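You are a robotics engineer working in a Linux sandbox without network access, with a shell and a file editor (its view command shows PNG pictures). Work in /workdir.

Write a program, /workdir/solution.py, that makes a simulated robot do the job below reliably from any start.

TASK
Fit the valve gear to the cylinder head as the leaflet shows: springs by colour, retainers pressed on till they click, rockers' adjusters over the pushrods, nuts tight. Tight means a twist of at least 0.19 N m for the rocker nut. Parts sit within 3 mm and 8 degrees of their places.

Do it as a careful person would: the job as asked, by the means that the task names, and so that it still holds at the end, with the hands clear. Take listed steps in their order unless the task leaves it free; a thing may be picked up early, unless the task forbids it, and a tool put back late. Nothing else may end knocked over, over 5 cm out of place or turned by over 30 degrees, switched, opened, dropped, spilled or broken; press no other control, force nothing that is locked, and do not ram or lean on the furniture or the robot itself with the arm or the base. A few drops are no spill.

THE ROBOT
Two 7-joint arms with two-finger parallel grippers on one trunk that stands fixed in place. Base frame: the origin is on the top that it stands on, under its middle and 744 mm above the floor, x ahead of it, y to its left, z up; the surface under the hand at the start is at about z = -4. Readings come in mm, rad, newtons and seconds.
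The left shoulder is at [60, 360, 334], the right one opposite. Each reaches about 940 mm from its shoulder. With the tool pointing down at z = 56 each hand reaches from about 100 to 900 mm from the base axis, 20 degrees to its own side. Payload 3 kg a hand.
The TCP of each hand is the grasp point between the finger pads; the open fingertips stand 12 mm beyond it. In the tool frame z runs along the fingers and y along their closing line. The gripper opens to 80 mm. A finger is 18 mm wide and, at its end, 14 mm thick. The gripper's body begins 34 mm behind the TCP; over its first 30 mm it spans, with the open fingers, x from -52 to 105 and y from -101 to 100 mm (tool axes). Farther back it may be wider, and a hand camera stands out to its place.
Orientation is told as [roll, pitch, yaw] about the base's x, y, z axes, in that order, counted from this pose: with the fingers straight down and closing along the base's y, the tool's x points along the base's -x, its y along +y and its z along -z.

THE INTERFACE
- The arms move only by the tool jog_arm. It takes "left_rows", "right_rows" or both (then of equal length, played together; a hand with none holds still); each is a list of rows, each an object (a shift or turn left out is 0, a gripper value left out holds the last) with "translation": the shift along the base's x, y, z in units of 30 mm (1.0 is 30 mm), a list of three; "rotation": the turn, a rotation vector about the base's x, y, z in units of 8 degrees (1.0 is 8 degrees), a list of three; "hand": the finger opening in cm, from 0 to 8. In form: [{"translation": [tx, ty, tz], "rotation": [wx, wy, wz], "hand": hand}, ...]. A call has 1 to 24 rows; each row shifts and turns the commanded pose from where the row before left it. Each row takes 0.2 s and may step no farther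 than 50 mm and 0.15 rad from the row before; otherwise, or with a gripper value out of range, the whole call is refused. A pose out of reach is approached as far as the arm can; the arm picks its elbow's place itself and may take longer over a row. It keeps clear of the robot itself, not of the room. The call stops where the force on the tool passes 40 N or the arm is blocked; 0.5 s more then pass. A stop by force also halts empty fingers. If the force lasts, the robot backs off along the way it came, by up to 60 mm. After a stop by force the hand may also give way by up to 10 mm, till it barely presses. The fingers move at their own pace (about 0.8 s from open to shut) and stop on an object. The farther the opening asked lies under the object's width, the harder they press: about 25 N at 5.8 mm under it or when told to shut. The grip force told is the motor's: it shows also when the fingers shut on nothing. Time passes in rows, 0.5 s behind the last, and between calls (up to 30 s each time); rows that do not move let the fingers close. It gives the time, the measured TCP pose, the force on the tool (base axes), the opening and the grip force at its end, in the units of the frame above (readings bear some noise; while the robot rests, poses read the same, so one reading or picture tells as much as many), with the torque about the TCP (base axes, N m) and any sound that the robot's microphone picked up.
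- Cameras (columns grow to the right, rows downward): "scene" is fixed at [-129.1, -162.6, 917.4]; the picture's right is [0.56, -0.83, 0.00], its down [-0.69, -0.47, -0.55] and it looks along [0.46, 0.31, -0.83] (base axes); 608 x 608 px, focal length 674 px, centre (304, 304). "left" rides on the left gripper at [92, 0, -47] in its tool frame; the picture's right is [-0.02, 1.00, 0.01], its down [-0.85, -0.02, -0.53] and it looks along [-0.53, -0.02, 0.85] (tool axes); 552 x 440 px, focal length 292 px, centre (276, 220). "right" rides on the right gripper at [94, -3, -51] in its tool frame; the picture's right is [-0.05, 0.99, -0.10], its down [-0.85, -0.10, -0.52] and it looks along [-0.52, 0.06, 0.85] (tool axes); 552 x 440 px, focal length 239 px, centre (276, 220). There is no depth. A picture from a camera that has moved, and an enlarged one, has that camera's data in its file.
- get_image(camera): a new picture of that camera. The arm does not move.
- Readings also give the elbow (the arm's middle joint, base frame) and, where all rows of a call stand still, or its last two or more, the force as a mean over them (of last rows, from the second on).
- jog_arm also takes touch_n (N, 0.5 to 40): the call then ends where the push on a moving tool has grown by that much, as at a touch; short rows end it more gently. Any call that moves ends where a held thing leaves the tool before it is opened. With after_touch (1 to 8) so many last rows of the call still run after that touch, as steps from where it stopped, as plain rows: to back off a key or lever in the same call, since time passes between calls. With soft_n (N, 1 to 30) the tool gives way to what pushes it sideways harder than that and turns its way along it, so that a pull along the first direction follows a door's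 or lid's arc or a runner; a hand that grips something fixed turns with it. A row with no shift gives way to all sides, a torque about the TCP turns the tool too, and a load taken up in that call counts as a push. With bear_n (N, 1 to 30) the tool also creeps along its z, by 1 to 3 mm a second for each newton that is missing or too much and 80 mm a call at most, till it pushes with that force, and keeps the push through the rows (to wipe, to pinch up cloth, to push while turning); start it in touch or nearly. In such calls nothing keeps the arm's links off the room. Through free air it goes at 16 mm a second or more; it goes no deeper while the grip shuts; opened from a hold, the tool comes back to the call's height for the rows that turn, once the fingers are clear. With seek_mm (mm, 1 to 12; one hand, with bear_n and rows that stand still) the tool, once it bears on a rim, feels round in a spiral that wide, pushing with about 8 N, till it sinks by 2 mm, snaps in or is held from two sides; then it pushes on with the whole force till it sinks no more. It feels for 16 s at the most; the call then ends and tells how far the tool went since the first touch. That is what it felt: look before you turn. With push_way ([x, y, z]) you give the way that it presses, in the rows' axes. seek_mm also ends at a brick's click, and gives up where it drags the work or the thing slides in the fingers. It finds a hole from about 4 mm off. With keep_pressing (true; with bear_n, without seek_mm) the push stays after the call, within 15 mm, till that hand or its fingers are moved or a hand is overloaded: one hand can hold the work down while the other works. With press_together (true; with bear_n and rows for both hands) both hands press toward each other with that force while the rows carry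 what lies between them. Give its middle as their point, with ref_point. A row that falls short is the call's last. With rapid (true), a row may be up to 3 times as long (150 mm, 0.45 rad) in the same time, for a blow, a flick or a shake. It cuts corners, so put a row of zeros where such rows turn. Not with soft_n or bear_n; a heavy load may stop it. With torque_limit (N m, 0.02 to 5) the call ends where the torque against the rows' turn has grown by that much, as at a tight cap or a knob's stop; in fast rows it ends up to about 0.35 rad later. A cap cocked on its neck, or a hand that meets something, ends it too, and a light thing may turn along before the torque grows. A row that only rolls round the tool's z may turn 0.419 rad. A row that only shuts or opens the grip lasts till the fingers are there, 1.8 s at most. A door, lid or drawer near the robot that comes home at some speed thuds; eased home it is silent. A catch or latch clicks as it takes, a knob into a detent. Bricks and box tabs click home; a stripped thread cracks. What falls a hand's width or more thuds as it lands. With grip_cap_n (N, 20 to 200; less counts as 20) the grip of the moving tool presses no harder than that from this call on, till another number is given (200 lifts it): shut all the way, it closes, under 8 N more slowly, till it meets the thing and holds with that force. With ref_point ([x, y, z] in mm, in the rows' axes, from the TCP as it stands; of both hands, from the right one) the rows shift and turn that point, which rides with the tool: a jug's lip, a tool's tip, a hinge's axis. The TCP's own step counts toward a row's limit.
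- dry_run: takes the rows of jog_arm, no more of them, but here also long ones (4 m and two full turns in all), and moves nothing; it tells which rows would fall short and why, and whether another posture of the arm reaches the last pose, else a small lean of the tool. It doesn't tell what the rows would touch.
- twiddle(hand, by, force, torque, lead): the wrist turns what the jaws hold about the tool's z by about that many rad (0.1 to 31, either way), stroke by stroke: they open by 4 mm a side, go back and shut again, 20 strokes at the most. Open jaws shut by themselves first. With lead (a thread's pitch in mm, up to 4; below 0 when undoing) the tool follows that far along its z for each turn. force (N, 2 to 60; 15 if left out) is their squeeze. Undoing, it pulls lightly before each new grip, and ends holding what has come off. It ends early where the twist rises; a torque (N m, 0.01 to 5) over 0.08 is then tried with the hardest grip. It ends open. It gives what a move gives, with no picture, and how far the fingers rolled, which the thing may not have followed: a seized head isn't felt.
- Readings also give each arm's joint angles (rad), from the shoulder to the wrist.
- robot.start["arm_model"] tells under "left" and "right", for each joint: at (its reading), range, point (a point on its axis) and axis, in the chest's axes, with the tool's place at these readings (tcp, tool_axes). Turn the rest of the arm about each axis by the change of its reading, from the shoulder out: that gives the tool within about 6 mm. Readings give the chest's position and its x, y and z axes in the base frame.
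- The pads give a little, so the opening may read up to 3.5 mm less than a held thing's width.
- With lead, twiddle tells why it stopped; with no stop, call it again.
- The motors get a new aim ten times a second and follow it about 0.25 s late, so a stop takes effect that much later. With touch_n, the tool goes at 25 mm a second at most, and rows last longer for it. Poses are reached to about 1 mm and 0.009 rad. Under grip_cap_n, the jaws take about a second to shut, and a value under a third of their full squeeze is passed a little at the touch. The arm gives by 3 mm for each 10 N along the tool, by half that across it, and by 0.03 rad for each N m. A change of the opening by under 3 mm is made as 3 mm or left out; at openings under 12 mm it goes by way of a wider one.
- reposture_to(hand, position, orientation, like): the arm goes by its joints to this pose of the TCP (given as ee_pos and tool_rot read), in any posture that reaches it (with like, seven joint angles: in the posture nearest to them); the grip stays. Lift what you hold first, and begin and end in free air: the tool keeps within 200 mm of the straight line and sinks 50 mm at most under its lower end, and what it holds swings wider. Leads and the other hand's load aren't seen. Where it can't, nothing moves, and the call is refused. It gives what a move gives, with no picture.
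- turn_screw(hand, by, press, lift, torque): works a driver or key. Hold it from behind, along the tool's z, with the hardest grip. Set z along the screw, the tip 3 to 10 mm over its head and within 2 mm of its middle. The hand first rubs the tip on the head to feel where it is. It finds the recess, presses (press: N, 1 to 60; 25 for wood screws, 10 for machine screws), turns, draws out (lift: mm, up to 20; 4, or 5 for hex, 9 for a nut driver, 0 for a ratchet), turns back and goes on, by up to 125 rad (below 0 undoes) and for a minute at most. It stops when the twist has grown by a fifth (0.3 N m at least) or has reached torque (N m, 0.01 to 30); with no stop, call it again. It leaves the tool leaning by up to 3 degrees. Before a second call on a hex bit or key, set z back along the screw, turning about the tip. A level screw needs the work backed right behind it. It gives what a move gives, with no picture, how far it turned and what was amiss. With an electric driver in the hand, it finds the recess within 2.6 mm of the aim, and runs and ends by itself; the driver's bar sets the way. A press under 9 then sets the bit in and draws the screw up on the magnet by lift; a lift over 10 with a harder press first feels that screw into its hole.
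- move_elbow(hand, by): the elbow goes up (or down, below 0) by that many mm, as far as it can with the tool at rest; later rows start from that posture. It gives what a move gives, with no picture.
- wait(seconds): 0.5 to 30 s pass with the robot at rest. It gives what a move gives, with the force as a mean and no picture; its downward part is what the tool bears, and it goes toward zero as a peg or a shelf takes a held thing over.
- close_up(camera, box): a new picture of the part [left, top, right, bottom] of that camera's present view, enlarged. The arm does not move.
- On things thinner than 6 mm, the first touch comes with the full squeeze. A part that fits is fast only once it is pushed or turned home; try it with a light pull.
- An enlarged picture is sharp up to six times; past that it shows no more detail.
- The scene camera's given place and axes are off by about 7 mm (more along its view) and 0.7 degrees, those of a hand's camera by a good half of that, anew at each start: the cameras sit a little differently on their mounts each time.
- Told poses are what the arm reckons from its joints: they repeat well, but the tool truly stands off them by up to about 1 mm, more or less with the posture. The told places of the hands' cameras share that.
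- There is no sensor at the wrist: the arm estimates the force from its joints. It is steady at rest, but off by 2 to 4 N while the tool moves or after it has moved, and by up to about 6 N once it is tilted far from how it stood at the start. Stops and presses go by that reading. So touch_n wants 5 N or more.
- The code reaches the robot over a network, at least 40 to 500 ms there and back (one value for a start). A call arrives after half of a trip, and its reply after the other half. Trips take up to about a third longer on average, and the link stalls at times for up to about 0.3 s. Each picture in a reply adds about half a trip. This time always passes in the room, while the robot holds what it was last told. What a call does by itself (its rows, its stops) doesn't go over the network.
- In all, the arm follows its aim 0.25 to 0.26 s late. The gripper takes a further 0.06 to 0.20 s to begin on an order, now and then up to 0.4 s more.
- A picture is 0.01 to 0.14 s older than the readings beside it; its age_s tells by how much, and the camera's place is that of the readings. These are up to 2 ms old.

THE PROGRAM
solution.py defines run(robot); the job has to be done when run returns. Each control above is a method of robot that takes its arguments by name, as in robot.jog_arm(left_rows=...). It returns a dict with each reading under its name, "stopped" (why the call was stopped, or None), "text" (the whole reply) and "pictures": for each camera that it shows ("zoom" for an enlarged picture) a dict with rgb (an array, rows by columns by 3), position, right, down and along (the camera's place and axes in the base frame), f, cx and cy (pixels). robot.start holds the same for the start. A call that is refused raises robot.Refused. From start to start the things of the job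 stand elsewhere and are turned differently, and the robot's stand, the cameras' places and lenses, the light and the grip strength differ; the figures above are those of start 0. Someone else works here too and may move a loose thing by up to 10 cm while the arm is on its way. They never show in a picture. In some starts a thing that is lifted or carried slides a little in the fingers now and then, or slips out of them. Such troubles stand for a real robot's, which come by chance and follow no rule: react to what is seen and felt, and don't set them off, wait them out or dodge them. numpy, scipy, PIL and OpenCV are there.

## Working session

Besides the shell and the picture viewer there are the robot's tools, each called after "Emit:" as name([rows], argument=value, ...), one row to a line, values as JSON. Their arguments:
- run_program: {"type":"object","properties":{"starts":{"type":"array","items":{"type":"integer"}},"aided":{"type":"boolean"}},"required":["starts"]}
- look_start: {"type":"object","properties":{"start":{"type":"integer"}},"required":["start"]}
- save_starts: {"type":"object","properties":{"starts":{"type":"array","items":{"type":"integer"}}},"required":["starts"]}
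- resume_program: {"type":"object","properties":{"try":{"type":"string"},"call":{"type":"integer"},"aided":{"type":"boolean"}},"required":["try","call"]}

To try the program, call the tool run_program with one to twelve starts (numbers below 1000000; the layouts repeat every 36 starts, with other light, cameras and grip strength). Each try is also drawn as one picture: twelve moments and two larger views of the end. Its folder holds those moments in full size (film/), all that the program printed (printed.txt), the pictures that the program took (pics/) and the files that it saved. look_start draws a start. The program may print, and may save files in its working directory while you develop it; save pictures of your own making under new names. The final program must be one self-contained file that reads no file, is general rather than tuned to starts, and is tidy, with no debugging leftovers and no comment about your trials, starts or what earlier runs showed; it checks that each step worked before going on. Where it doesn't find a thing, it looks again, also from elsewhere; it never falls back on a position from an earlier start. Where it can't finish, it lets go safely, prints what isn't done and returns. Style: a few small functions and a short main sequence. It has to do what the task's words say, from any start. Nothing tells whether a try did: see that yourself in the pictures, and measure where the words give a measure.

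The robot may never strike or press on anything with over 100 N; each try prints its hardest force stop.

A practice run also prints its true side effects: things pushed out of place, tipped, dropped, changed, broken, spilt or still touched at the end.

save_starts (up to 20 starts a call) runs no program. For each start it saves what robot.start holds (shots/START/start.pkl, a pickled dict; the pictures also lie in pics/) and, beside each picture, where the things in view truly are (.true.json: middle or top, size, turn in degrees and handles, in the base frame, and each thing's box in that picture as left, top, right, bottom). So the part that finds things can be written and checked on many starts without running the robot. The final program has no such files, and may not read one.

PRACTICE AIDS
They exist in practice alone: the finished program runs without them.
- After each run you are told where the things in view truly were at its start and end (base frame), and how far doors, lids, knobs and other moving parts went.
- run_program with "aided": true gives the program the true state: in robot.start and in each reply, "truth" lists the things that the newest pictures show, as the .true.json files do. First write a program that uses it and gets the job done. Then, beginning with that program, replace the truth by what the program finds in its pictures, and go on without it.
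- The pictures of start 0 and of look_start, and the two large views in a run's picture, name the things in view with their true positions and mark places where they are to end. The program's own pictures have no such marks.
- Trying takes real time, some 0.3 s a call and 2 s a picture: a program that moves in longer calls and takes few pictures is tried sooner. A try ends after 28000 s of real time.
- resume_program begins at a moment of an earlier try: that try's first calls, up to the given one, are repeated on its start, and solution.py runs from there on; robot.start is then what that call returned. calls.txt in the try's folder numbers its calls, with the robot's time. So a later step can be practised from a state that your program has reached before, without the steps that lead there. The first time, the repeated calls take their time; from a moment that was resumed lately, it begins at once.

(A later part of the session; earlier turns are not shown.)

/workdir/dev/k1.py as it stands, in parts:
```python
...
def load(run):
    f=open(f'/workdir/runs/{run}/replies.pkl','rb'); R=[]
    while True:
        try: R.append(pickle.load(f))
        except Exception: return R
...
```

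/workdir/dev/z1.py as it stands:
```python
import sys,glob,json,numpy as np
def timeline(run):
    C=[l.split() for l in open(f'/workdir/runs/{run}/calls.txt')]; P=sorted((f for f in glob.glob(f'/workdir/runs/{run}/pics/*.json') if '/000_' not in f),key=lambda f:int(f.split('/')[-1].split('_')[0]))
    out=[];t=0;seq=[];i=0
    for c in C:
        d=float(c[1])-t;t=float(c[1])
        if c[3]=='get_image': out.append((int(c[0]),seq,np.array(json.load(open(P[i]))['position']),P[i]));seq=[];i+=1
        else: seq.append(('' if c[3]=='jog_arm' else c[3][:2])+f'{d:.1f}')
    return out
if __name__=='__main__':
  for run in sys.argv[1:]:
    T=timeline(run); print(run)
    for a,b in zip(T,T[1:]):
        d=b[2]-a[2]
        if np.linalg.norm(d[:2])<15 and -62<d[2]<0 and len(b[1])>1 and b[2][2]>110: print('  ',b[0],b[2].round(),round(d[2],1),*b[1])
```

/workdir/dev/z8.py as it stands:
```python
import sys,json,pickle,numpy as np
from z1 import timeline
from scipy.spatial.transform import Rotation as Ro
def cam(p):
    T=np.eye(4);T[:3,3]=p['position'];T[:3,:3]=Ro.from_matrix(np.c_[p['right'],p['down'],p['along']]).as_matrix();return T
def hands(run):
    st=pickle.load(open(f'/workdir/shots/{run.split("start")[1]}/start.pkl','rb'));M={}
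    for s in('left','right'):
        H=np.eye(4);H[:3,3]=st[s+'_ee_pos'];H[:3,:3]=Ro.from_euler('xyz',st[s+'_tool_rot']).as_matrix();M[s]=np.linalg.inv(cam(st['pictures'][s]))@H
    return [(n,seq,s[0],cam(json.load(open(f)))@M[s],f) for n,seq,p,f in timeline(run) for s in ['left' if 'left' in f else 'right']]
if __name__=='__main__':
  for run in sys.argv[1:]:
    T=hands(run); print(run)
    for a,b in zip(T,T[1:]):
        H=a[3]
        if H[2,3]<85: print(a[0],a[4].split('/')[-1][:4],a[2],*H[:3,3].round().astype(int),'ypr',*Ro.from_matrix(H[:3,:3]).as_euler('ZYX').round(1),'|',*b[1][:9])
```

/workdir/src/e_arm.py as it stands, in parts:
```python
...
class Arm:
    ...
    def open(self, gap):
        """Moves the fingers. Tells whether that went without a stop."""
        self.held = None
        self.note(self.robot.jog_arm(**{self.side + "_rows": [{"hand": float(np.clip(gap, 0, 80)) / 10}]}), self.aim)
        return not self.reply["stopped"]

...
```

```bash
cd /workdir; cat dev/mk.py; cat dev/final.py; ls dev; export OMP_NUM_THREADS=1 OPENBLAS_NUM_THREADS=1; cd dev; timeout 100 python3 z2.py 059_start139; python3 z8.py 059_start139
```

```text
# mk.py [RUN STATE [only-expression]] -> dev solution.py
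import sys,glob,zlib,base64,pickle
s=''.join(open(f).read() for f in sorted(glob.glob('/workdir/src/*.py')))+open('/workdir/dev/wrap.py').read()
a=sys.argv[1:]
if a and a[0]!='-':
    b=open(f'/workdir/runs/{a[0]}/state_{a[1]}.pkl','rb').read(); print('call',pickle.loads(b)['call'])
    s+=f'_STATE = {base64.b64encode(zlib.compress(b))!r}\n'
if len(a)>2: s+=f'_ONLY = lambda b, seat: {a[2]}\n'
open('/workdir/solution.py','w').write(s)
import re,ast,builtins
src=''.join(open(f).read() for f in sorted(glob.glob('/workdir/src/*.py')))
have=set(re.findall(r'def (\w+)',src))|{n.attr for n in ast.walk(ast.parse(src)) if isinstance(n,ast.Attribute) and isinstance(n.ctx,ast.Store)}|{'KEEP_OUT','PARKED'}
for o,at in set(re.findall(r'\b(bench|arm|seat|part|grip|view|self|held|active|seen)\.(\w+)',src)):
    if at not in have: print('LINT attr',o,at)
T=ast.parse(src); names=set(dir(builtins))|{'log','trouble'}
for n in ast.walk(T):
    if isinstance(n,ast.Name) and isinstance(n.ctx,ast.Store): names.add(n.id)
    if isinstance(n,(ast.FunctionDef,ast.ClassDef)): names.add(n.name)
    if isinstance(n,ast.arg): names.add(n.arg)
    if isinstance(n,ast.alias): names.add(n.asname or n.name)
for n in {n.id for n in ast.walk(T) if isinstance(n,ast.Name)}-names: print('LINT name',n)
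import symtable
top=symtable.symtable(src,'s','exec'); G={x.get_name() for x in top.get_symbols() if x.is_assigned() or x.is_imported()}|set(dir(builtins))|{'log','trouble'}
def walk(t):
    for x in t.get_symbols():
        if x.is_global() and x.get_name() not in G: print('LINT global',t.get_name(),x.get_name())
    for c in t.get_children(): walk(c)
walk(top)
import glob,re,ast
s=''.join(open(f).read() for f in sorted(glob.glob('/workdir/src/*.py')))
s=''.join(l for l in s.splitlines(True) if not l.rstrip().endswith('# dev'))
ast.parse(s); open('/workdir/solution.py','w').write(s.rstrip()+'\n')
print(len(s.splitlines()),'lines',[l for l in s.splitlines() if re.search(r'(?<![.\w])(log|open|nut_yaw)\(|dev\b|truth|pickle',l)])
C0.pkl
base.py
c1.py
cal.pkl
chain.py
chaos.py
chaos2.py
col.pkl
core.py
data.py
dims.py
e1.py
e10.py
e10h.py
e11.py
e12.py
e13.py
e2.py
e3.py
e4.py
e5.py
e6.py
e7.py
e8.py
e9.py
ed.py
f.sh
final.py
final_v1.py
final_v2.py
g1.out
g1.py
g2.py
g3.py
g4.py
g5.py
h0.py
h1.py
h2.py
h2b.py
h3.py
head.pkl
head2.pkl
head3.pkl
j1.py
j2.py
k1.py
k2.py
k3.py
k4.py
k5.py
k6.py
k7.py
k8.py
kin.py
l1.py
l2.py
lg.sh
lgn.sh
m1.py
m2.py
m3.py
m4.py
m5.py
mk.py
n.sh
p.sh
p0.py
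p1.py
p2.py
p3.py
p4.py
p5.py
q.py
r1.out
r1.py
r1_old.out
rods.pkl
s.sh
s1.py
s2.py
src_bak1
src_bak2
src_bak3
src_bak4
src_bak5
src_bak6
src_bak7
src_bak8
src_bak9
st.py
t1.py
t2.py
t3.py
t4.py
t5.py
t6.py
tile.py
u1.py
u2.py
u3.py
u4.py
u5.py
u6.py
u7.py
v1.py
v2.py
v3.py
v4.py
v5.py
w1.py
wrap.py
x1.py
x2.py
x_head.py
z1.py
z2.py
z3.py
z4.py
z5.py
z6.py
z7.py
z8.py
059_start139 [ 338.09 -178.99   50.36] 0.929106271010021 7.620296789644598
   red spring [345.8   -3.51  24.3 ] 0.0 0.85
   red spring [358.09  45.24  24.34] 0.0 0.83
   blue spring [326.03  73.47  23.29] 0.0 0.79
   blue spring [291.47 167.53  23.55] 0.0 0.77
   nut [ 350.19 -376.81   17.  ] 0.0 0.75
   nut [ 328.67 -450.71   17.  ] 0.0 0.71
   nut [ 372.82 -349.85   17.  ] 0.0 0.74
   nut [ 381.62 -493.1    17.  ] 0.0 0.72
   rocker [ 244.02 -363.25    5.88] 0.03 0.8
   rocker [ 506.5  -497.02   17.09] 0.01 0.79
   rocker [ 224.11 -282.19    6.58] 1.57 0.71
   rocker [ 533.64 -573.14    5.74] 0.02 0.72
   retainer [306.85 -40.    11.4 ] 0.0 0.69
   retainer [273.69  29.15  10.98] 0.0 0.66
   retainer [180.49 110.86  12.12] 0.0 0.68
   retainer [102.52 202.87   0.71] 0.0 0.69
   pushrod [422.89  36.33  43.42] 0.0 0.6
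   pushrod [408.17  80.99  43.85] 0.0 0.52
   pushrod [378.06 168.48  43.78] 0.0 0.46
   pushrod [393.11 124.9   44.36] 0.0 0.46
059_start139
87 108_ l 346 -3 74 ypr -1.7 0.0 0.0 | 1.4 2.7 1.7 1.3 1.5 1.8
106 130_ l 289 -117 84 ypr 0.3 -0.0 0.0 | 1.3 1.3 1.7 0.9
120 145_ l 326 74 72 ypr -0.0 -0.0 0.0 | 1.2 2.7 1.7 1.3 1.5 1.8
137 164_ l 302 -164 84 ypr 0.3 0.0 0.0 | 1.3 1.3 1.7 0.9
151 180_ l 292 168 73 ypr -0.7 0.1 0.0 | 1.4 2.7 2.1 1.4 1.5 1.5
168 198_ l 315 -210 84 ypr 0.3 0.1 -0.0 | 1.8 1.3 1.7 1.0
182 213_ l 358 45 74 ypr 0.2 0.0 0.0 | 1.6 2.7 1.7 1.3 1.5 1.5
199 232_ l 327 -257 84 ypr 0.3 -0.0 0.0 | 1.2 1.4 1.8 1.0
213 247_ l 274 29 53 ypr -1.8 0.0 -0.0 | 1.2 2.7 1.7 1.4 1.5 1.5
253 290_ r 181 111 54 ypr 2.0 0.0 0.0 | 1.1 2.8 1.7 1.3 1.5 2.6
299 339_ l 307 -39 53 ypr -1.5 0.0 -0.0 | 1.2 2.7 1.7 1.1 1.5 1.9
336 378_ l 104 200 44 ypr -1.0 0.7 -0.0 | 1.1 2.8 1.9 1.1 1.5 3.1
352 395_ l 238 24 67 ypr -1.6 0.7 -0.0 | 1.7
362 405_ l 239 41 52 ypr -1.8 0.0 -0.0 | 1.2 2.7 2.1 1.1 1.6 1.5
576 627_ r 505 -495 60 ypr -0.8 -0.0 0.0 | 1.5 2.8 1.7 1.1 1.5 1.8 0.9 1.3
595 646_ r 504 -497 59 ypr 2.4 0.0 -0.0 | 1.5 2.7 1.7 1.3 1.5 2.3
629 681_ r 533 -571 49 ypr 0.3 0.0 0.0 | 1.5 2.7 2.0 2.0 1.9 2.3 3.1 0.9 dr0.2
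642 695_ r 531 -571 50 ypr 0.3 -0.0 0.0 | 1.5 2.7 2.0 2.2 2.7 2.3 5.2 0.9 dr0.3
655 708_ r 531 -572 49 ypr 0.3 -0.1 0.0 | 1.5 2.7 2.1 1.7 2.0 2.3 5.7 3.3 re1.3
670 724_ r 529 -557 47 ypr 1.8 0.7 -0.0 | 1.4 3.0 1.4 1.7 1.9 2.5 6.4 3.3 dr0.2
683 737_ r 537 -570 46 ypr 0.3 0.7 -0.0 | 1.5 3.0 1.9 1.6 1.7 2.7 5.1 0.9 dr0.3
696 751_ r 534 -571 47 ypr 0.3 -0.0 -0.0 | 1.4 2.7 1.9 1.8 2.0 2.3 6.5 3.4 re1.3
711 766_ r 529 -556 45 ypr -1.2 -0.1 -0.0 | 1.3 2.7 1.5 1.5 1.8 2.4 7.6 3.3 re1.3
725 780_ r 540 -571 47 ypr 0.3 0.8 0.0 | 1.6 2.7 1.4 1.7 1.9 2.7 7.8 3.4 dr0.3
738 794_ r 530 -558 48 ypr 1.9 0.7 0.1 | 1.7 3.1 1.6 1.9 1.7 1.2 1.1 1.4 2.7
757 813_ r 529 -554 48 ypr -1.2 -0.3 -0.0 | 1.5 3.0 1.4 1.4 1.9 2.4 7.8 3.3 re1.3
771 828_ r 536 -571 49 ypr 0.4 0.1 0.0 | 1.6 2.7 2.0 2.0 1.7 2.3 7.5 1.0 dr0.2
784 841_ r 539 -570 47 ypr 0.4 0.7 -0.0 | 1.5 2.7 2.0 1.8 1.9 2.5 7.8 2.9 re1.4
799 857_ r 246 -366 57 ypr -1.0 0.8 -0.0 | 1.4 2.7 2.1 1.3 1.5 3.2
815 873_ r 249 83 58 ypr 1.6 -0.0 0.0 | 1.4 2.7 1.7 1.1 1.6 1.9
847 906_ r 537 -570 49 ypr 0.4 -0.0 -0.0 | 1.5 2.9 1.8 1.1 1.5 2.5
891 951_ l 224 -281 58 ypr 0.4 0.5 -0.0 | 1.7 2.7 1.8 1.5 1.0 1.3 1.5 3.1
909 970_ l 263 52 79 ypr -0.5 0.9 -0.0 | 1.7
919 980_ l 235 69 69 ypr -0.5 -0.0 -0.0 | 1.7 2.8 2.0 1.4 0.9 1.3 1.4 1.6
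942 1003 r 235 66 67 ypr -0.5 -0.0 0.1 | 1.4 2.7 1.9 1.1 1.3 1.5 1.7
959 1021 r 213 155 69 ypr 1.0 1.0 0.0 | 1.6
969 1031 r 191 118 68 ypr 1.0 -0.0 -0.0 | 1.5 2.7 2.1 0.9 1.1 1.5 1.9
992 1054 r 317 -435 60 ypr -1.3 0.8 -0.0 | 1.5 3.0 1.2 1.6 1.9 2.7 5.0 0.9 dr0.2
1005 1067 r 316 -437 60 ypr -1.4 0.4 -0.2 | 1.6 2.7 1.4 1.5 1.9 2.1 6.0 5.5 0.9
1019 1082 r 310 -408 59 ypr 1.9 0.7 0.1 | 1.6 2.9 1.4 1.3 1.9 2.6 5.0 5.6 0.9
1033 1096 r 309 -406 60 ypr -1.3 0.1 -0.0 | 1.5 2.8 2.1 1.1 1.5 2.4
1054 1117 r 514 -481 72 ypr 1.6 0.2 0.0 | 1.7
1065 1129 r 514 -469 60 ypr 0.0 -0.0 0.0 | 1.5 2.8 1.7 1.3 1.5 2.5
1098 1162 r 382 -494 60 ypr 0.1 -0.0 0.0 | 1.2 2.7 2.1 1.3 1.5 1.5
1177 1243 r 373 -350 61 ypr 1.3 0.0 -0.0 | 1.2 2.8 2.1 1.3 1.5 1.4 1.3 1.0
1193 1259 r 411 -353 61 ypr 1.6 0.0 -0.0 | 1.4 2.8 2.1 1.1 1.5 1.7
1336 1405 r 351 -377 61 ypr -0.3 0.1 0.0 | 1.2 2.7 2.1 1.4 1.5 1.7
1460 1531 r 329 -451 60 ypr -0.1 0.1 0.0 | 1.3 2.7 2.2 1.1 1.5 1.7
```

```bash
cd /workdir; ls shots/139 shots/139/pics; python3 - <<'E'
import json,glob
seen={}
for f in glob.glob('shots/139/pics/*.true.json'):
    d=json.load(open(f))
    for t in (d if isinstance(d,list) else d.get('things',d)):
        print(f[-25:],t if not isinstance(t,dict) else {k:v for k,v in t.items() if k!='box'})
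E
```

```text
shots/139:
pics
start.pkl

shots/139/pics:
000_left.json
000_left.png
000_left.true.json
000_right.json
000_right.png
000_right.true.json
000_scene.json
000_scene.png
000_scene.true.json
/pics/000_scene.true.json {'name': 'cylinder head', 'centre': [339.0, -179.0, 64.0], 'size': [229.0, 118.0, 108.0], 'yaw': -75.0, 'tilt': 0, 'foot_top_z': [10.0, 118.0]}
/pics/000_scene.true.json {'name': 'red valve spring', 'centre': [347.0, -4.0, 26.0], 'size': [22.0, 22.0, 32.0], 'yaw': -75.0, 'tilt': 0, 'foot_top_z': [10.0, 41.0]}
/pics/000_scene.true.json {'name': 'pushrod', 'centre': [423.0, 36.0, 46.0], 'size': [11.0, 11.0, 61.0], 'yaw': -143.0, 'tilt': 0, 'foot_top_z': [15.0, 77.0]}
/pics/000_scene.true.json {'name': 'rocker arm', 'centre': [533.0, -572.0, 9.0], 'size': [19.0, 73.0, 21.0], 'yaw': 105.0, 'tilt': 0, 'foot_top_z': [-2.0, 20.0]}
/pics/000_scene.true.json {'name': 'blue valve spring', 'centre': [293.0, 168.0, 26.0], 'size': [22.0, 22.0, 32.0], 'yaw': -98.0, 'tilt': 0, 'foot_top_z': [10.0, 41.0]}
/pics/000_scene.true.json {'name': 'pushrod', 'centre': [409.0, 80.0, 46.0], 'size': [11.0, 11.0, 61.0], 'yaw': -155.0, 'tilt': 0, 'foot_top_z': [15.0, 77.0]}
/pics/000_scene.true.json {'name': 'rocker arm', 'centre': [506.0, -497.0, 20.0], 'size': [19.0, 73.0, 21.0], 'yaw': -134.0, 'tilt': 0, 'foot_top_z': [10.0, 31.0]}
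/pics/000_scene.true.json {'name': 'blue valve spring', 'centre': [327.0, 73.0, 26.0], 'size': [22.0, 22.0, 32.0], 'yaw': -99.0, 'tilt': 0, 'foot_top_z': [10.0, 41.0]}
/pics/000_scene.true.json {'name': 'pushrod', 'centre': [394.0, 124.0, 46.0], 'size': [11.0, 11.0, 61.0], 'yaw': 162.0, 'tilt': 0, 'foot_top_z': [15.0, 77.0]}
/pics/000_scene.true.json {'name': 'rocker arm', 'centre': [245.0, -363.0, 9.0], 'size': [19.0, 73.0, 21.0], 'yaw': 32.0, 'tilt': 0, 'foot_top_z': [-2.0, 20.0]}
/pics/000_scene.true.json {'name': 'red valve spring', 'centre': [359.0, 45.0, 26.0], 'size': [22.0, 22.0, 32.0], 'yaw': -137.0, 'tilt': 0, 'foot_top_z': [10.0, 41.0]}
/pics/000_scene.true.json {'name': 'pushrod', 'centre': [379.0, 168.0, 46.0], 'size': [11.0, 11.0, 61.0], 'yaw': -169.0, 'tilt': 0, 'foot_top_z': [15.0, 77.0]}
/pics/000_scene.true.json {'name': 'rocker arm', 'centre': [223.0, -283.0, 8.0], 'size': [19.0, 73.0, 21.0], 'yaw': 157.0, 'tilt': 90, 'foot_top_z': [-2.0, 17.0]}
/pics/000_scene.true.json {'name': 'spring retainer', 'centre': [104.0, 203.0, 3.0], 'size': [23.0, 23.0, 8.0], 'yaw': 62.0, 'tilt': 0, 'foot_top_z': [-2.0, 7.0]}
/pics/000_scene.true.json {'name': 'rocker nut', 'centre': [373.0, -350.0, 18.0], 'size': [23.0, 23.0, 17.0], 'yaw': -6.0, 'tilt': 0, 'foot_top_z': [10.0, 26.0]}
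/pics/000_scene.true.json {'name': 'spring retainer', 'centre': [182.0, 111.0, 14.0], 'size': [23.0, 23.0, 8.0], 'yaw': 21.0, 'tilt': 0, 'foot_top_z': [10.0, 18.0]}
/pics/000_right.true.json {'name': 'cylinder head', 'centre': [339.0, -179.0, 64.0], 'size': [229.0, 118.0, 108.0], 'yaw': -75.0, 'tilt': 0, 'foot_top_z': [10.0, 118.0]}
/pics/000_right.true.json {'name': 'red valve spring', 'centre': [347.0, -4.0, 26.0], 'size': [22.0, 22.0, 32.0], 'yaw': -75.0, 'tilt': 0, 'foot_top_z': [10.0, 41.0]}
/pics/000_right.true.json {'name': 'pushrod', 'centre': [423.0, 36.0, 46.0], 'size': [11.0, 11.0, 61.0], 'yaw': -143.0, 'tilt': 0, 'foot_top_z': [15.0, 77.0]}
/pics/000_right.true.json {'name': 'rocker arm', 'centre': [533.0, -572.0, 9.0], 'size': [19.0, 73.0, 21.0], 'yaw': 105.0, 'tilt': 0, 'foot_top_z': [-2.0, 20.0]}
/pics/000_right.true.json {'name': 'blue valve spring', 'centre': [293.0, 168.0, 26.0], 'size': [22.0, 22.0, 32.0], 'yaw': -98.0, 'tilt': 0, 'foot_top_z': [10.0, 41.0]}
/pics/000_right.true.json {'name': 'pushrod', 'centre': [409.0, 80.0, 46.0], 'size': [11.0, 11.0, 61.0], 'yaw': -155.0, 'tilt': 0, 'foot_top_z': [15.0, 77.0]}
/pics/000_right.true.json {'name': 'rocker arm', 'centre': [506.0, -497.0, 20.0], 'size': [19.0, 73.0, 21.0], 'yaw': -134.0, 'tilt': 0, 'foot_top_z': [10.0, 31.0]}
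/pics/000_right.true.json {'name': 'blue valve spring', 'centre': [327.0, 73.0, 26.0], 'size': [22.0, 22.0, 32.0], 'yaw': -99.0, 'tilt': 0, 'foot_top_z': [10.0, 41.0]}
/pics/000_right.true.json {'name': 'pushrod', 'centre': [394.0, 124.0, 46.0], 'size': [11.0, 11.0, 61.0], 'yaw': 162.0, 'tilt': 0, 'foot_top_z': [15.0, 77.0]}
/pics/000_right.true.json {'name': 'rocker arm', 'centre': [245.0, -363.0, 9.0], 'size': [19.0, 73.0, 21.0], 'yaw': 32.0, 'tilt': 0, 'foot_top_z': [-2.0, 20.0]}
/pics/000_right.true.json {'name': 'red valve spring', 'centre': [359.0, 45.0, 26.0], 'size': [22.0, 22.0, 32.0], 'yaw': -137.0, 'tilt': 0, 'foot_top_z': [10.0, 41.0]}
/pics/000_right.true.json {'name': 'pushrod', 'centre': [379.0, 168.0, 46.0], 'size': [11.0, 11.0, 61.0], 'yaw': -169.0, 'tilt': 0, 'foot_top_z': [15.0, 77.0]}
/pics/000_right.true.json {'name': 'rocker arm', 'centre': [223.0, -283.0, 8.0], 'size': [19.0, 73.0, 21.0], 'yaw': 157.0, 'tilt': 90, 'foot_top_z': [-2.0, 17.0]}
/pics/000_right.true.json {'name': 'spring retainer', 'centre': [104.0, 203.0, 3.0], 'size': [23.0, 23.0, 8.0], 'yaw': 62.0, 'tilt': 0, 'foot_top_z': [-2.0, 7.0]}
/pics/000_right.true.json {'name': 'rocker nut', 'centre': [373.0, -350.0, 18.0], 'size': [23.0, 23.0, 17.0], 'yaw': -6.0, 'tilt': 0, 'foot_top_z': [10.0, 26.0]}
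/pics/000_right.true.json {'name': 'spring retainer', 'centre': [182.0, 111.0, 14.0], 'size': [23.0, 23.0, 8.0], 'yaw': 21.0, 'tilt': 0, 'foot_top_z': [10.0, 18.0]}
9/pics/000_left.true.json {'name': 'cylinder head', 'centre': [339.0, -179.0, 64.0], 'size': [229.0, 118.0, 108.0], 'yaw': -75.0, 'tilt': 0, 'foot_top_z': [10.0, 118.0]}
9/pics/000_left.true.json {'name': 'red valve spring', 'centre': [347.0, -4.0, 26.0], 'size': [22.0, 22.0, 32.0], 'yaw': -75.0, 'tilt': 0, 'foot_top_z': [10.0, 41.0]}
9/pics/000_left.true.json {'name': 'pushrod', 'centre': [423.0, 36.0, 46.0], 'size': [11.0, 11.0, 61.0], 'yaw': -143.0, 'tilt': 0, 'foot_top_z': [15.0, 77.0]}
9/pics/000_left.true.json {'name': 'rocker arm', 'centre': [533.0, -572.0, 9.0], 'size': [19.0, 73.0, 21.0], 'yaw': 105.0, 'tilt': 0, 'foot_top_z': [-2.0, 20.0]}
9/pics/000_left.true.json {'name': 'blue valve spring', 'centre': [293.0, 168.0, 26.0], 'size': [22.0, 22.0, 32.0], 'yaw': -98.0, 'tilt': 0, 'foot_top_z': [10.0, 41.0]}
9/pics/000_left.true.json {'name': 'pushrod', 'centre': [409.0, 80.0, 46.0], 'size': [11.0, 11.0, 61.0], 'yaw': -155.0, 'tilt': 0, 'foot_top_z': [15.0, 77.0]}
9/pics/000_left.true.json {'name': 'rocker arm', 'centre': [506.0, -497.0, 20.0], 'size': [19.0, 73.0, 21.0], 'yaw': -134.0, 'tilt': 0, 'foot_top_z': [10.0, 31.0]}
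9/pics/000_left.true.json {'name': 'blue valve spring', 'centre': [327.0, 73.0, 26.0], 'size': [22.0, 22.0, 32.0], 'yaw': -99.0, 'tilt': 0, 'foot_top_z': [10.0, 41.0]}
9/pics/000_left.true.json {'name': 'pushrod', 'centre': [394.0, 124.0, 46.0], 'size': [11.0, 11.0, 61.0], 'yaw': 162.0, 'tilt': 0, 'foot_top_z': [15.0, 77.0]}
9/pics/000_left.true.json {'name': 'rocker arm', 'centre': [245.0, -363.0, 9.0], 'size': [19.0, 73.0, 21.0], 'yaw': 32.0, 'tilt': 0, 'foot_top_z': [-2.0, 20.0]}
9/pics/000_left.true.json {'name': 'red valve spring', 'centre': [359.0, 45.0, 26.0], 'size': [22.0, 22.0, 32.0], 'yaw': -137.0, 'tilt': 0, 'foot_top_z': [10.0, 41.0]}
9/pics/000_left.true.json {'name': 'pushrod', 'centre': [379.0, 168.0, 46.0], 'size': [11.0, 11.0, 61.0], 'yaw': -169.0, 'tilt': 0, 'foot_top_z': [15.0, 77.0]}
9/pics/000_left.true.json {'name': 'rocker arm', 'centre': [223.0, -283.0, 8.0], 'size': [19.0, 73.0, 21.0], 'yaw': 157.0, 'tilt': 90, 'foot_top_z': [-2.0, 17.0]}
9/pics/000_left.true.json {'name': 'spring retainer', 'centre': [104.0, 203.0, 3.0], 'size': [23.0, 23.0, 8.0], 'yaw': 62.0, 'tilt': 0, 'foot_top_z': [-2.0, 7.0]}
9/pics/000_left.true.json {'name': 'rocker nut', 'centre': [373.0, -350.0, 18.0], 'size': [23.0, 23.0, 17.0], 'yaw': -6.0, 'tilt': 0, 'foot_top_z': [10.0, 26.0]}
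9/pics/000_left.true.json {'name': 'spring retainer', 'centre': [182.0, 111.0, 14.0], 'size': [23.0, 23.0, 8.0], 'yaw': 21.0, 'tilt': 0, 'foot_top_z': [10.0, 18.0]}
```

```bash
cd /workdir; cat dev/wrap.py; cat dev/z1.py; cd dev; python3 z1.py 059_start139 | sed -n 1,400p | cut -c1-150 | awk '$1>560 && $1<1110'
```

```text
# ======== dev recorder (not part of the final program)
import pickle as _pk, time as _tm, traceback as _tb, builtins as _bi
_real_run = run
_LOG = None
def log(*a):
    if _LOG: _bi.print(*a, file=_LOG, flush=True)
class _Rec:
    def __init__(s, robot):
        s._r = robot; s.start = robot.start; s.Refused = robot.Refused; s.n = 0
        s.f = open('replies.pkl', 'wb'); s.save('start', {}, robot.start)
    def save(s, name, k, o):
        d = dict(o); d['pictures'] = {c: {a: b for a, b in p.items() if a != 'rgb'} for c, p in (o.get('pictures') or {}).items()}
        _pk.dump((s.n, name, k, d), s.f); s.f.flush()
    def __getattr__(s, name):
        def call(**k):
            if s.n > 2400: raise RuntimeError('dev cap: calls')
            try:
                o = getattr(s._r, name)(**k)
            except s._r.Refused as e:
                s.n += 1; s.save(name, k, {'refused': str(e)}); log(f'  #{s.n} {name} REFUSED {e}'); raise
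            s.n += 1; s.save(name, k, o)
            h = k.get('hand') or k.get('camera') or ('left' if 'left_rows' in k else 'right')
            extra = [l[:150] for l in o['text'].split('\n') if not l.startswith(('left_', 'right_', 'chest', 'time_s', 'left joints', 'right joints'))]
            kk = {a: b for a, b in k.items() if not a.endswith('_rows') and a not in ('hand', 'camera')}
            if h + '_ee_pos' in o and name != 'get_image':
                log(f"  #{s.n} {name[:3]} {h[0]} t={o['time_s']} {kk or ''} {o[h+'_ee_pos']} {o[h+'_tool_rot']} F{o[h+'_wrist_force']} Tz{o[h+'_torque'][2]} g{o[h+'_finger_gap']}/{o[h+'_grasp_force']}", *extra)
            else:
                log(f'  #{s.n} {name} {h[0]}', *(extra if name == 'dry_run' else []))
            if h + '_ee_pos' in o: s.last = o
            if name == 'get_image' and o.get('truth') and _KIND and h != 'scene' and s.last[h + '_finger_gap'] > 3:
                T = [t for t in o['truth'] if _NAMES.get(t['name']) == _KIND[-1]]
                T = sorted(T, key=lambda t: norm(np.subtract(t['centre'], s.last[h + '_ee_pos'])[:2]))[:1]
                log('     TRUE', *[(t['centre'], t['yaw'], t['tilt']) for t in T])
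            return o
        return call
def run(robot):
    global _LOG
    _LOG = open('log.txt', 'w'); np.set_printoptions(precision=2, suppress=True, linewidth=200)
    said = []
    def pr(*a):
        log('PRINT', *a); said.append((len(_KIND), a[0]))
        if a[0].startswith(('Stopped', 'Not done')): _bi.print(a[0])
        if said.count(said[-1]) > 5: raise RuntimeError('dev cap: ' + a[0])
    globals()['print'] = pr
    try:
        _real_run(_Rec(robot))
    except Exception:
        log(_tb.format_exc()); _bi.print('CRASH', _tb.format_exc().split('\n')[-2])
    log('cpu', _tm.process_time())

_KIND = []
_NAMES = {'red valve spring':'red spring','blue valve spring':'blue spring','spring retainer':'retainer','rocker nut':'nut','pushrod':'pushrod','rocker arm':'rocker'}
_fill, _prepare = fill, prepare
def fill(b, seat):
    if any((f.step, f.station) == (seat.step, seat.station) for f in b.fitted): return
    skip = '_ONLY' in globals() and not _ONLY(b, seat)
    if skip and _KIND: return
    _KIND.append(seat.kind); n = b.arms[0].robot.n
    log('=====', seat, 'call', n, 't', b.active.reply['time_s'])
    d = {k: getattr(b, k) for k in ('head', 'scale', 'leaflet', 'cloths', 'rack', 'mat', 'bare', 'wall', 'colours', 'counted')}
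    d.update(loose=[(p.kind, p.pose, p.merit) for p in b.loose], fitted=[(f.kind, f.step, f.station) for f in b.fitted], active=b.arms.index(b.active), call=n, **{a.side: (a.mount, a.gain) for a in b.arms})
    _pk.dump(d, open(f'state_{seat.step}{seat.station + 1}.pkl', 'wb'))
    if len(_KIND) == 1: _pk.dump(d, open('cal.pkl', 'wb'))
    if not skip: _fill(b, seat)
def prepare(b):
    if '_STATE' not in globals(): return _prepare(b)
    import base64, zlib
    d = _pk.loads(zlib.decompress(base64.b64decode(_STATE))); vars(b).update(d)
    b.loose = [Part(*p) for p in d['loose']]; b.active = b.arms[d['active']]; b.shapes = part_shapes(b.scale); b.record([Seat(f[0], f[2]) for f in d['fitted']])
    for a in b.arms:
        a.mount, a.gain = d[a.side]; st = a.robot.start
        a.chain.tool = frame(np.add(st['arm_model'][a.side]['tcp'], st['chest position'])); a.at_rest = a.postures(a.parked, [-1.15])
_stand_clear = stand_clear
def stand_clear(b):
    _stand_clear(b)
    r = b.arms[0].robot; c = r.start['pictures'].get('scene') or r.get_image(camera='scene')['pictures']['scene']
    for name, P in (('leaflet', b.leaflet[b.leaflet[:, 2] < 240]), ('end', apply(b.head, b.body.corners))):
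        if (name == 'end') == bool(b.fitted) and len(P):
            q = (P - c['position']) @ np.c_[c['right'], c['down'], c['along']]; px = np.clip(q[:, :2] / q[:, 2:] * c['f'] + (c['cx'], c['cy']), 0, 607)
            cv2.imwrite(name + '.png', r.close_up(camera='scene', box=[*px.min(0).astype(int).tolist(), *px.max(0).astype(int).tolist()])['pictures']['zoom']['rgb'][..., ::-1])
def nut_yaw(b, arm, seat):
    r = arm.robot
    if not r.start.get('truth'): return
    c = r.start['pictures'].get('scene') or r.get_image(camera='scene')['pictures']['scene']; P = b.seated(seat).place
    o = r.close_up(camera=arm.side, box=[100, 200, 450, 439])
    log('NUT', *[(t['centre'][2], t['yaw']) for t in o.get('truth') or [] if t['name'] == 'rocker nut' and norm(np.subtract(t['centre'], P)[:2]) < 9])
import sys,glob,json,numpy as np
def timeline(run):
    C=[l.split() for l in open(f'/workdir/runs/{run}/calls.txt')]; P=sorted((f for f in glob.glob(f'/workdir/runs/{run}/pics/*.json') if '/000_' not in f),key=lambda f:int(f.split('/')[-1].split('_')[0]))
    out=[];t=0;seq=[];i=0
    for c in C:
        d=float(c[1])-t;t=float(c[1])
        if c[3]=='get_image': out.append((int(c[0]),seq,np.array(json.load(open(P[i]))['position']),P[i]));seq=[];i+=1
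        else: seq.append(('' if c[3]=='jog_arm' else c[3][:2])+f'{d:.1f}')
    return out
if __name__=='__main__':
  for run in sys.argv[1:]:
    T=timeline(run); print(run)
    for a,b in zip(T,T[1:]):
        d=b[2]-a[2]
        if np.linalg.norm(d[:2])<15 and -62<d[2]<0 and len(b[1])>1 and b[2][2]>110: print('  ',b[0],b[2].round(),round(d[2],1),*b[1])
   614 [404. -86. 155.] -37.1 1.4 5.5 4.3
   833 [ 417. -131.  155.] -37.0 1.4 5.5 4.8
   864 [ 430. -177.  158.] -36.8 1.4 5.6 4.8
   940 [154. 106. 242.] -4.0 3.3 4.8 re1.8 re2.2 5.3 re1.4 re1.6 re1.5 re1.7 dr0.2 1.1
   1083 [ 271. -274.  156.] -37.1 1.4 5.5 4.7
```

```bash
cd /workdir; python3 dev/mk.py - - "seat.step=='rocker'"
```

```text
LINT name nut_yaw
LINT global grind_tight nut_yaw
LINT global tighten nut_yaw
```

Emit:
run_program(starts=[139], aided=true)

```text
start 139: the program ran to its end; ended at 813 s after 366 calls; force stops 0; side effects: none; picture: runs/061_start139/film.png
truly, at the start (base frame, mm): cylinder head middle [339.0, -179.0, 64.0], turned -75.0 degrees; red valve spring middle [347.0, -4.0, 26.0], turned -75.0 degrees; pushrod middle [423.0, 36.0, 46.0], turned -143.0 degrees; rocker arm middle [533.0, -572.0, 9.0], turned 105.0 degrees; blue valve spring middle [293.0, 168.0, 26.0], turned -98.0 degrees; pushrod middle [409.0, 80.0, 46.0], turned -155.0 degrees; rocker arm middle [506.0, -497.0, 20.0], turned -134.0 degrees; blue valve spring middle [327.0, 73.0, 26.0], turned -99.0 degrees; pushrod middle [394.0, 124.0, 46.0], turned 162.0 degrees; rocker arm middle [245.0, -363.0, 9.0], turned 32.0 degrees; red valve spring middle [359.0, 45.0, 26.0], turned -137.0 degrees; pushrod middle [379.0, 168.0, 46.0], turned -169.0 degrees; rocker arm middle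 [223.0, -283.0, 8.0], turned 157.0 degrees; spring retainer middle [104.0, 203.0, 3.0], turned 62.0 degrees; rocker nut middle [373.0, -350.0, 18.0], turned -6.0 degrees; spring retainer middle [182.0, 111.0, 14.0], turned 21.0 degrees
truly, at the end (base frame, mm): cylinder head middle [339.0, -179.0, 64.0], turned -75.0 degrees; red valve spring middle [347.0, -4.0, 25.0], turned -75.0 degrees; pushrod middle [423.0, 36.0, 46.0], turned -143.0 degrees; rocker arm middle [332.0, -155.0, 100.0], turned -75.0 degrees; blue valve spring middle [293.0, 168.0, 25.0], turned -98.0 degrees; pushrod middle [409.0, 80.0, 46.0], turned -155.0 degrees; rocker arm middle [318.0, -109.0, 100.0], turned -75.0 degrees; blue valve spring middle [327.0, 73.0, 25.0], turned -99.0 degrees; pushrod middle [394.0, 124.0, 46.0], turned 162.0 degrees; rocker arm middle [344.0, -203.0, 100.0], turned -75.0 degrees; red valve spring middle [359.0, 45.0, 25.0], turned -137.0 degrees; pushrod middle [379.0, 168.0, 46.0], turned -169.0 degrees; rocker arm middle [358.0, -249.0, 100.0], turned -75.0 degrees; spring retainer middle [104.0, 203.0, 3.0], turned 62.0 degrees; rocker nut middle [373.0, -350.0, 18.0], turned -6.0 degrees; spring retainer middle [182.0, 111.0, 14.0], turned 21.0 degrees
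```

```bash
cd /workdir; ls runs | tail -4; cmp solution.py dev/final_v2.py; for r in runs/06*_start139; do echo $r; grep -v '^  #' $r/log.txt | cut -c1-200 | grep -E 'calibrate|head|PICK|grounded|near|PRINT|gap|=====|TRUE' | head -70; done
```

```text
059_start134
059_start139
059_start141
061_start139
solution.py dev/final_v2.py differ: byte 42981, line 904
runs/061_start139
find_head 0.7401164457438382
calibrate right [0.66 0.66 0.66 0.66 0.66 0.66 0.66 0.66 0.66] [-0.17 -0.92 -1.26] [ 337.81 -179.08   52.73] 0.9276392714829035
calibrate left [0.6 0.6 0.6 0.6 0.6 0.6 0.6 0.6 0.6] [-2.65  0.82  2.18] [ 338.09 -178.88   53.36] 0.9291799833609325
===== red spring 1 call 77 t 157.9
===== rocker 1 call 77 t 157.9
PICK rocker 1 right [ 505.52 -496.34   19.13] lean 0.01 hand z [0. 0. 1.] gap 31 held [ 0.01  0.   -9.21] 0.0
     TRUE ([506.0, -497.0, 20.0], -134.0, 0)
     TRUE ([506.0, -497.0, 20.0], -134.0, 0)
near [ 505.88 -495.82   18.65] 0.01 0.78 0.8 q [-0.34  0.33  0.04  2.5  -0.04  0.31  0.5 ]
grounded [ 505.88 -495.82   18.65]
gap 17.9 18.6 18.6 [-0.29  0.04  0.03]
     TRUE ([380.0, -496.0, 187.0], -134.0, 0)
     TRUE ([320.0, -109.0, 187.0], -75.0, 0)
head [ 337.73 -178.75   53.05] -1.3007 0.61
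     TRUE ([318.0, -110.0, 138.0], -75.0, 0)
head [ 337.72 -178.83   52.66] -1.3008 0.6
     TRUE ([318.0, -109.0, 100.0], -75.0, 1)
     TRUE ([318.0, -109.0, 100.0], -75.0, 0)
head [ 337.63 -178.61   53.11] -1.3007 0.59
===== rocker 2 call 119 t 265.4
PICK rocker 2 right [ 531.87 -571.51    8.84] lean 0.02 hand z [0.01 0.   1.  ] gap 31 held [-0.01  0.   -9.21] 0.0
     TRUE ([533.0, -572.0, 9.0], 105.0, 0)
     TRUE ([533.0, -572.0, 9.0], 105.0, 0)
near [ 532.89 -571.24    6.39] 0.02 0.79 0.74 q [-0.48  0.45  0.05  2.31 -0.08  0.39 -0.63]
grounded [ 532.84 -571.26    6.44]
gap 17.9 18.6 18.9 [ 0.86 -1.14  3.94]
     TRUE ([379.0, -573.0, 184.0], 105.0, 0)
     TRUE ([332.0, -156.0, 184.0], -74.0, 1)
head [ 337.59 -179.36   52.68] -1.3013 0.65
     TRUE ([332.0, -156.0, 138.0], -74.0, 1)
head [ 337.62 -179.13   52.47] -1.3018 0.63
     TRUE ([332.0, -155.0, 100.0], -75.0, 0)
     TRUE ([332.0, -155.0, 100.0], -75.0, 0)
head [ 337.62 -179.22   52.49] -1.3015 0.6
===== rocker 3 call 153 t 330.9
PICK rocker 3 right [ 244.06 -363.34    7.73] lean 0.05 hand z [ 0.4  -0.64  0.65] gap 25 held [ 10.55  -0.   -15.19] 0.83
     TRUE ([245.0, -363.0, 9.0], 32.0, 0)
     TRUE ([245.0, -363.0, 9.0], 32.0, 0)
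near [ 244.63 -363.17    7.46] 0.01 0.75 0.82 q [ 0.    0.18 -0.36  2.88  0.66  0.98  0.02]
grounded [ 244.63 -363.17    7.46]
gap 17.9 18.6 18.7 [0.17 0.32 0.03]
     TRUE ([386.0, -379.0, 180.0], 32.0, 49)
     TRUE ([521.0, -468.0, 177.0], -180.0, 1)
     TRUE ([521.0, -468.0, 20.0], -180.0, 0)
     TRUE ([521.0, -468.0, 20.0], -180.0, 0)
PICK rocker 3 right [ 520.2  -467.27   18.26] lean 0.02 hand z [-0.   -0.01  1.  ] gap 31 held [ 0.    0.   -9.21] 0.0
     TRUE ([521.0, -468.0, 20.0], -180.0, 0)
     TRUE ([521.0, -468.0, 20.0], -180.0, 0)
near [ 520.53 -467.39   18.26] 0.01 0.77 0.77 q [-0.28  0.34  0.04  2.47 -0.02  0.33  1.35]
grounded [ 520.53 -467.39   18.26]
gap 17.9 18.6 18.8 [0.17 0.29 0.13]
     TRUE ([380.0, -468.0, 187.0], 180.0, 1)
     TRUE ([345.0, -203.0, 186.0], -75.0, 1)
head [ 337.87 -178.84   52.39] -1.3007 0.58
     TRUE ([344.0, -203.0, 138.0], -75.0, 1)
head [ 337.75 -178.7    52.58] -1.3001 0.56
     TRUE ([344.0, -203.0, 100.0], -75.0, 1)
     TRUE ([344.0, -203.0, 100.0], -75.0, 0)
head [ 337.69 -178.75   52.66] -1.3002 0.54
===== rocker 4 call 219 t 468.1
PICK rocker 4 left [ 224.29 -281.95    8.31] lean 1.56 hand z [0.27 0.13 0.96] gap 36 held [ -2.1    0.   -17.09] 1.86
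     TRUE ([223.0, -283.0, 8.0], 157.0, 90)
     TRUE ([223.0, -283.0, 8.0], 157.0, 90)
near [ 224.8  -281.44    8.84] 1.58 0.64 0.65 q [ 0.74  0.83  0.56  1.78 -0.18  0.62  1.71]
grounded [ 224.8  -281.44    8.84]
gap 21.6 23.7 23.7 [ 0.77 -0.23  0.39]
PRINT Trying again, as stopped in row 9 (left hand): the held thing left the tool; the commanded pose is now the measured one.
PICK rocker 4 left [449.53 169.46   7.34] lean 1.56 hand z [0. 0. 1.] gap 29 held [ 0. -0. -6.] 1.57
     TRUE ([318.0, -109.0, 100.0], -75.0, 0)
PRINT Trying again, as the part was not where it had been seen.
```

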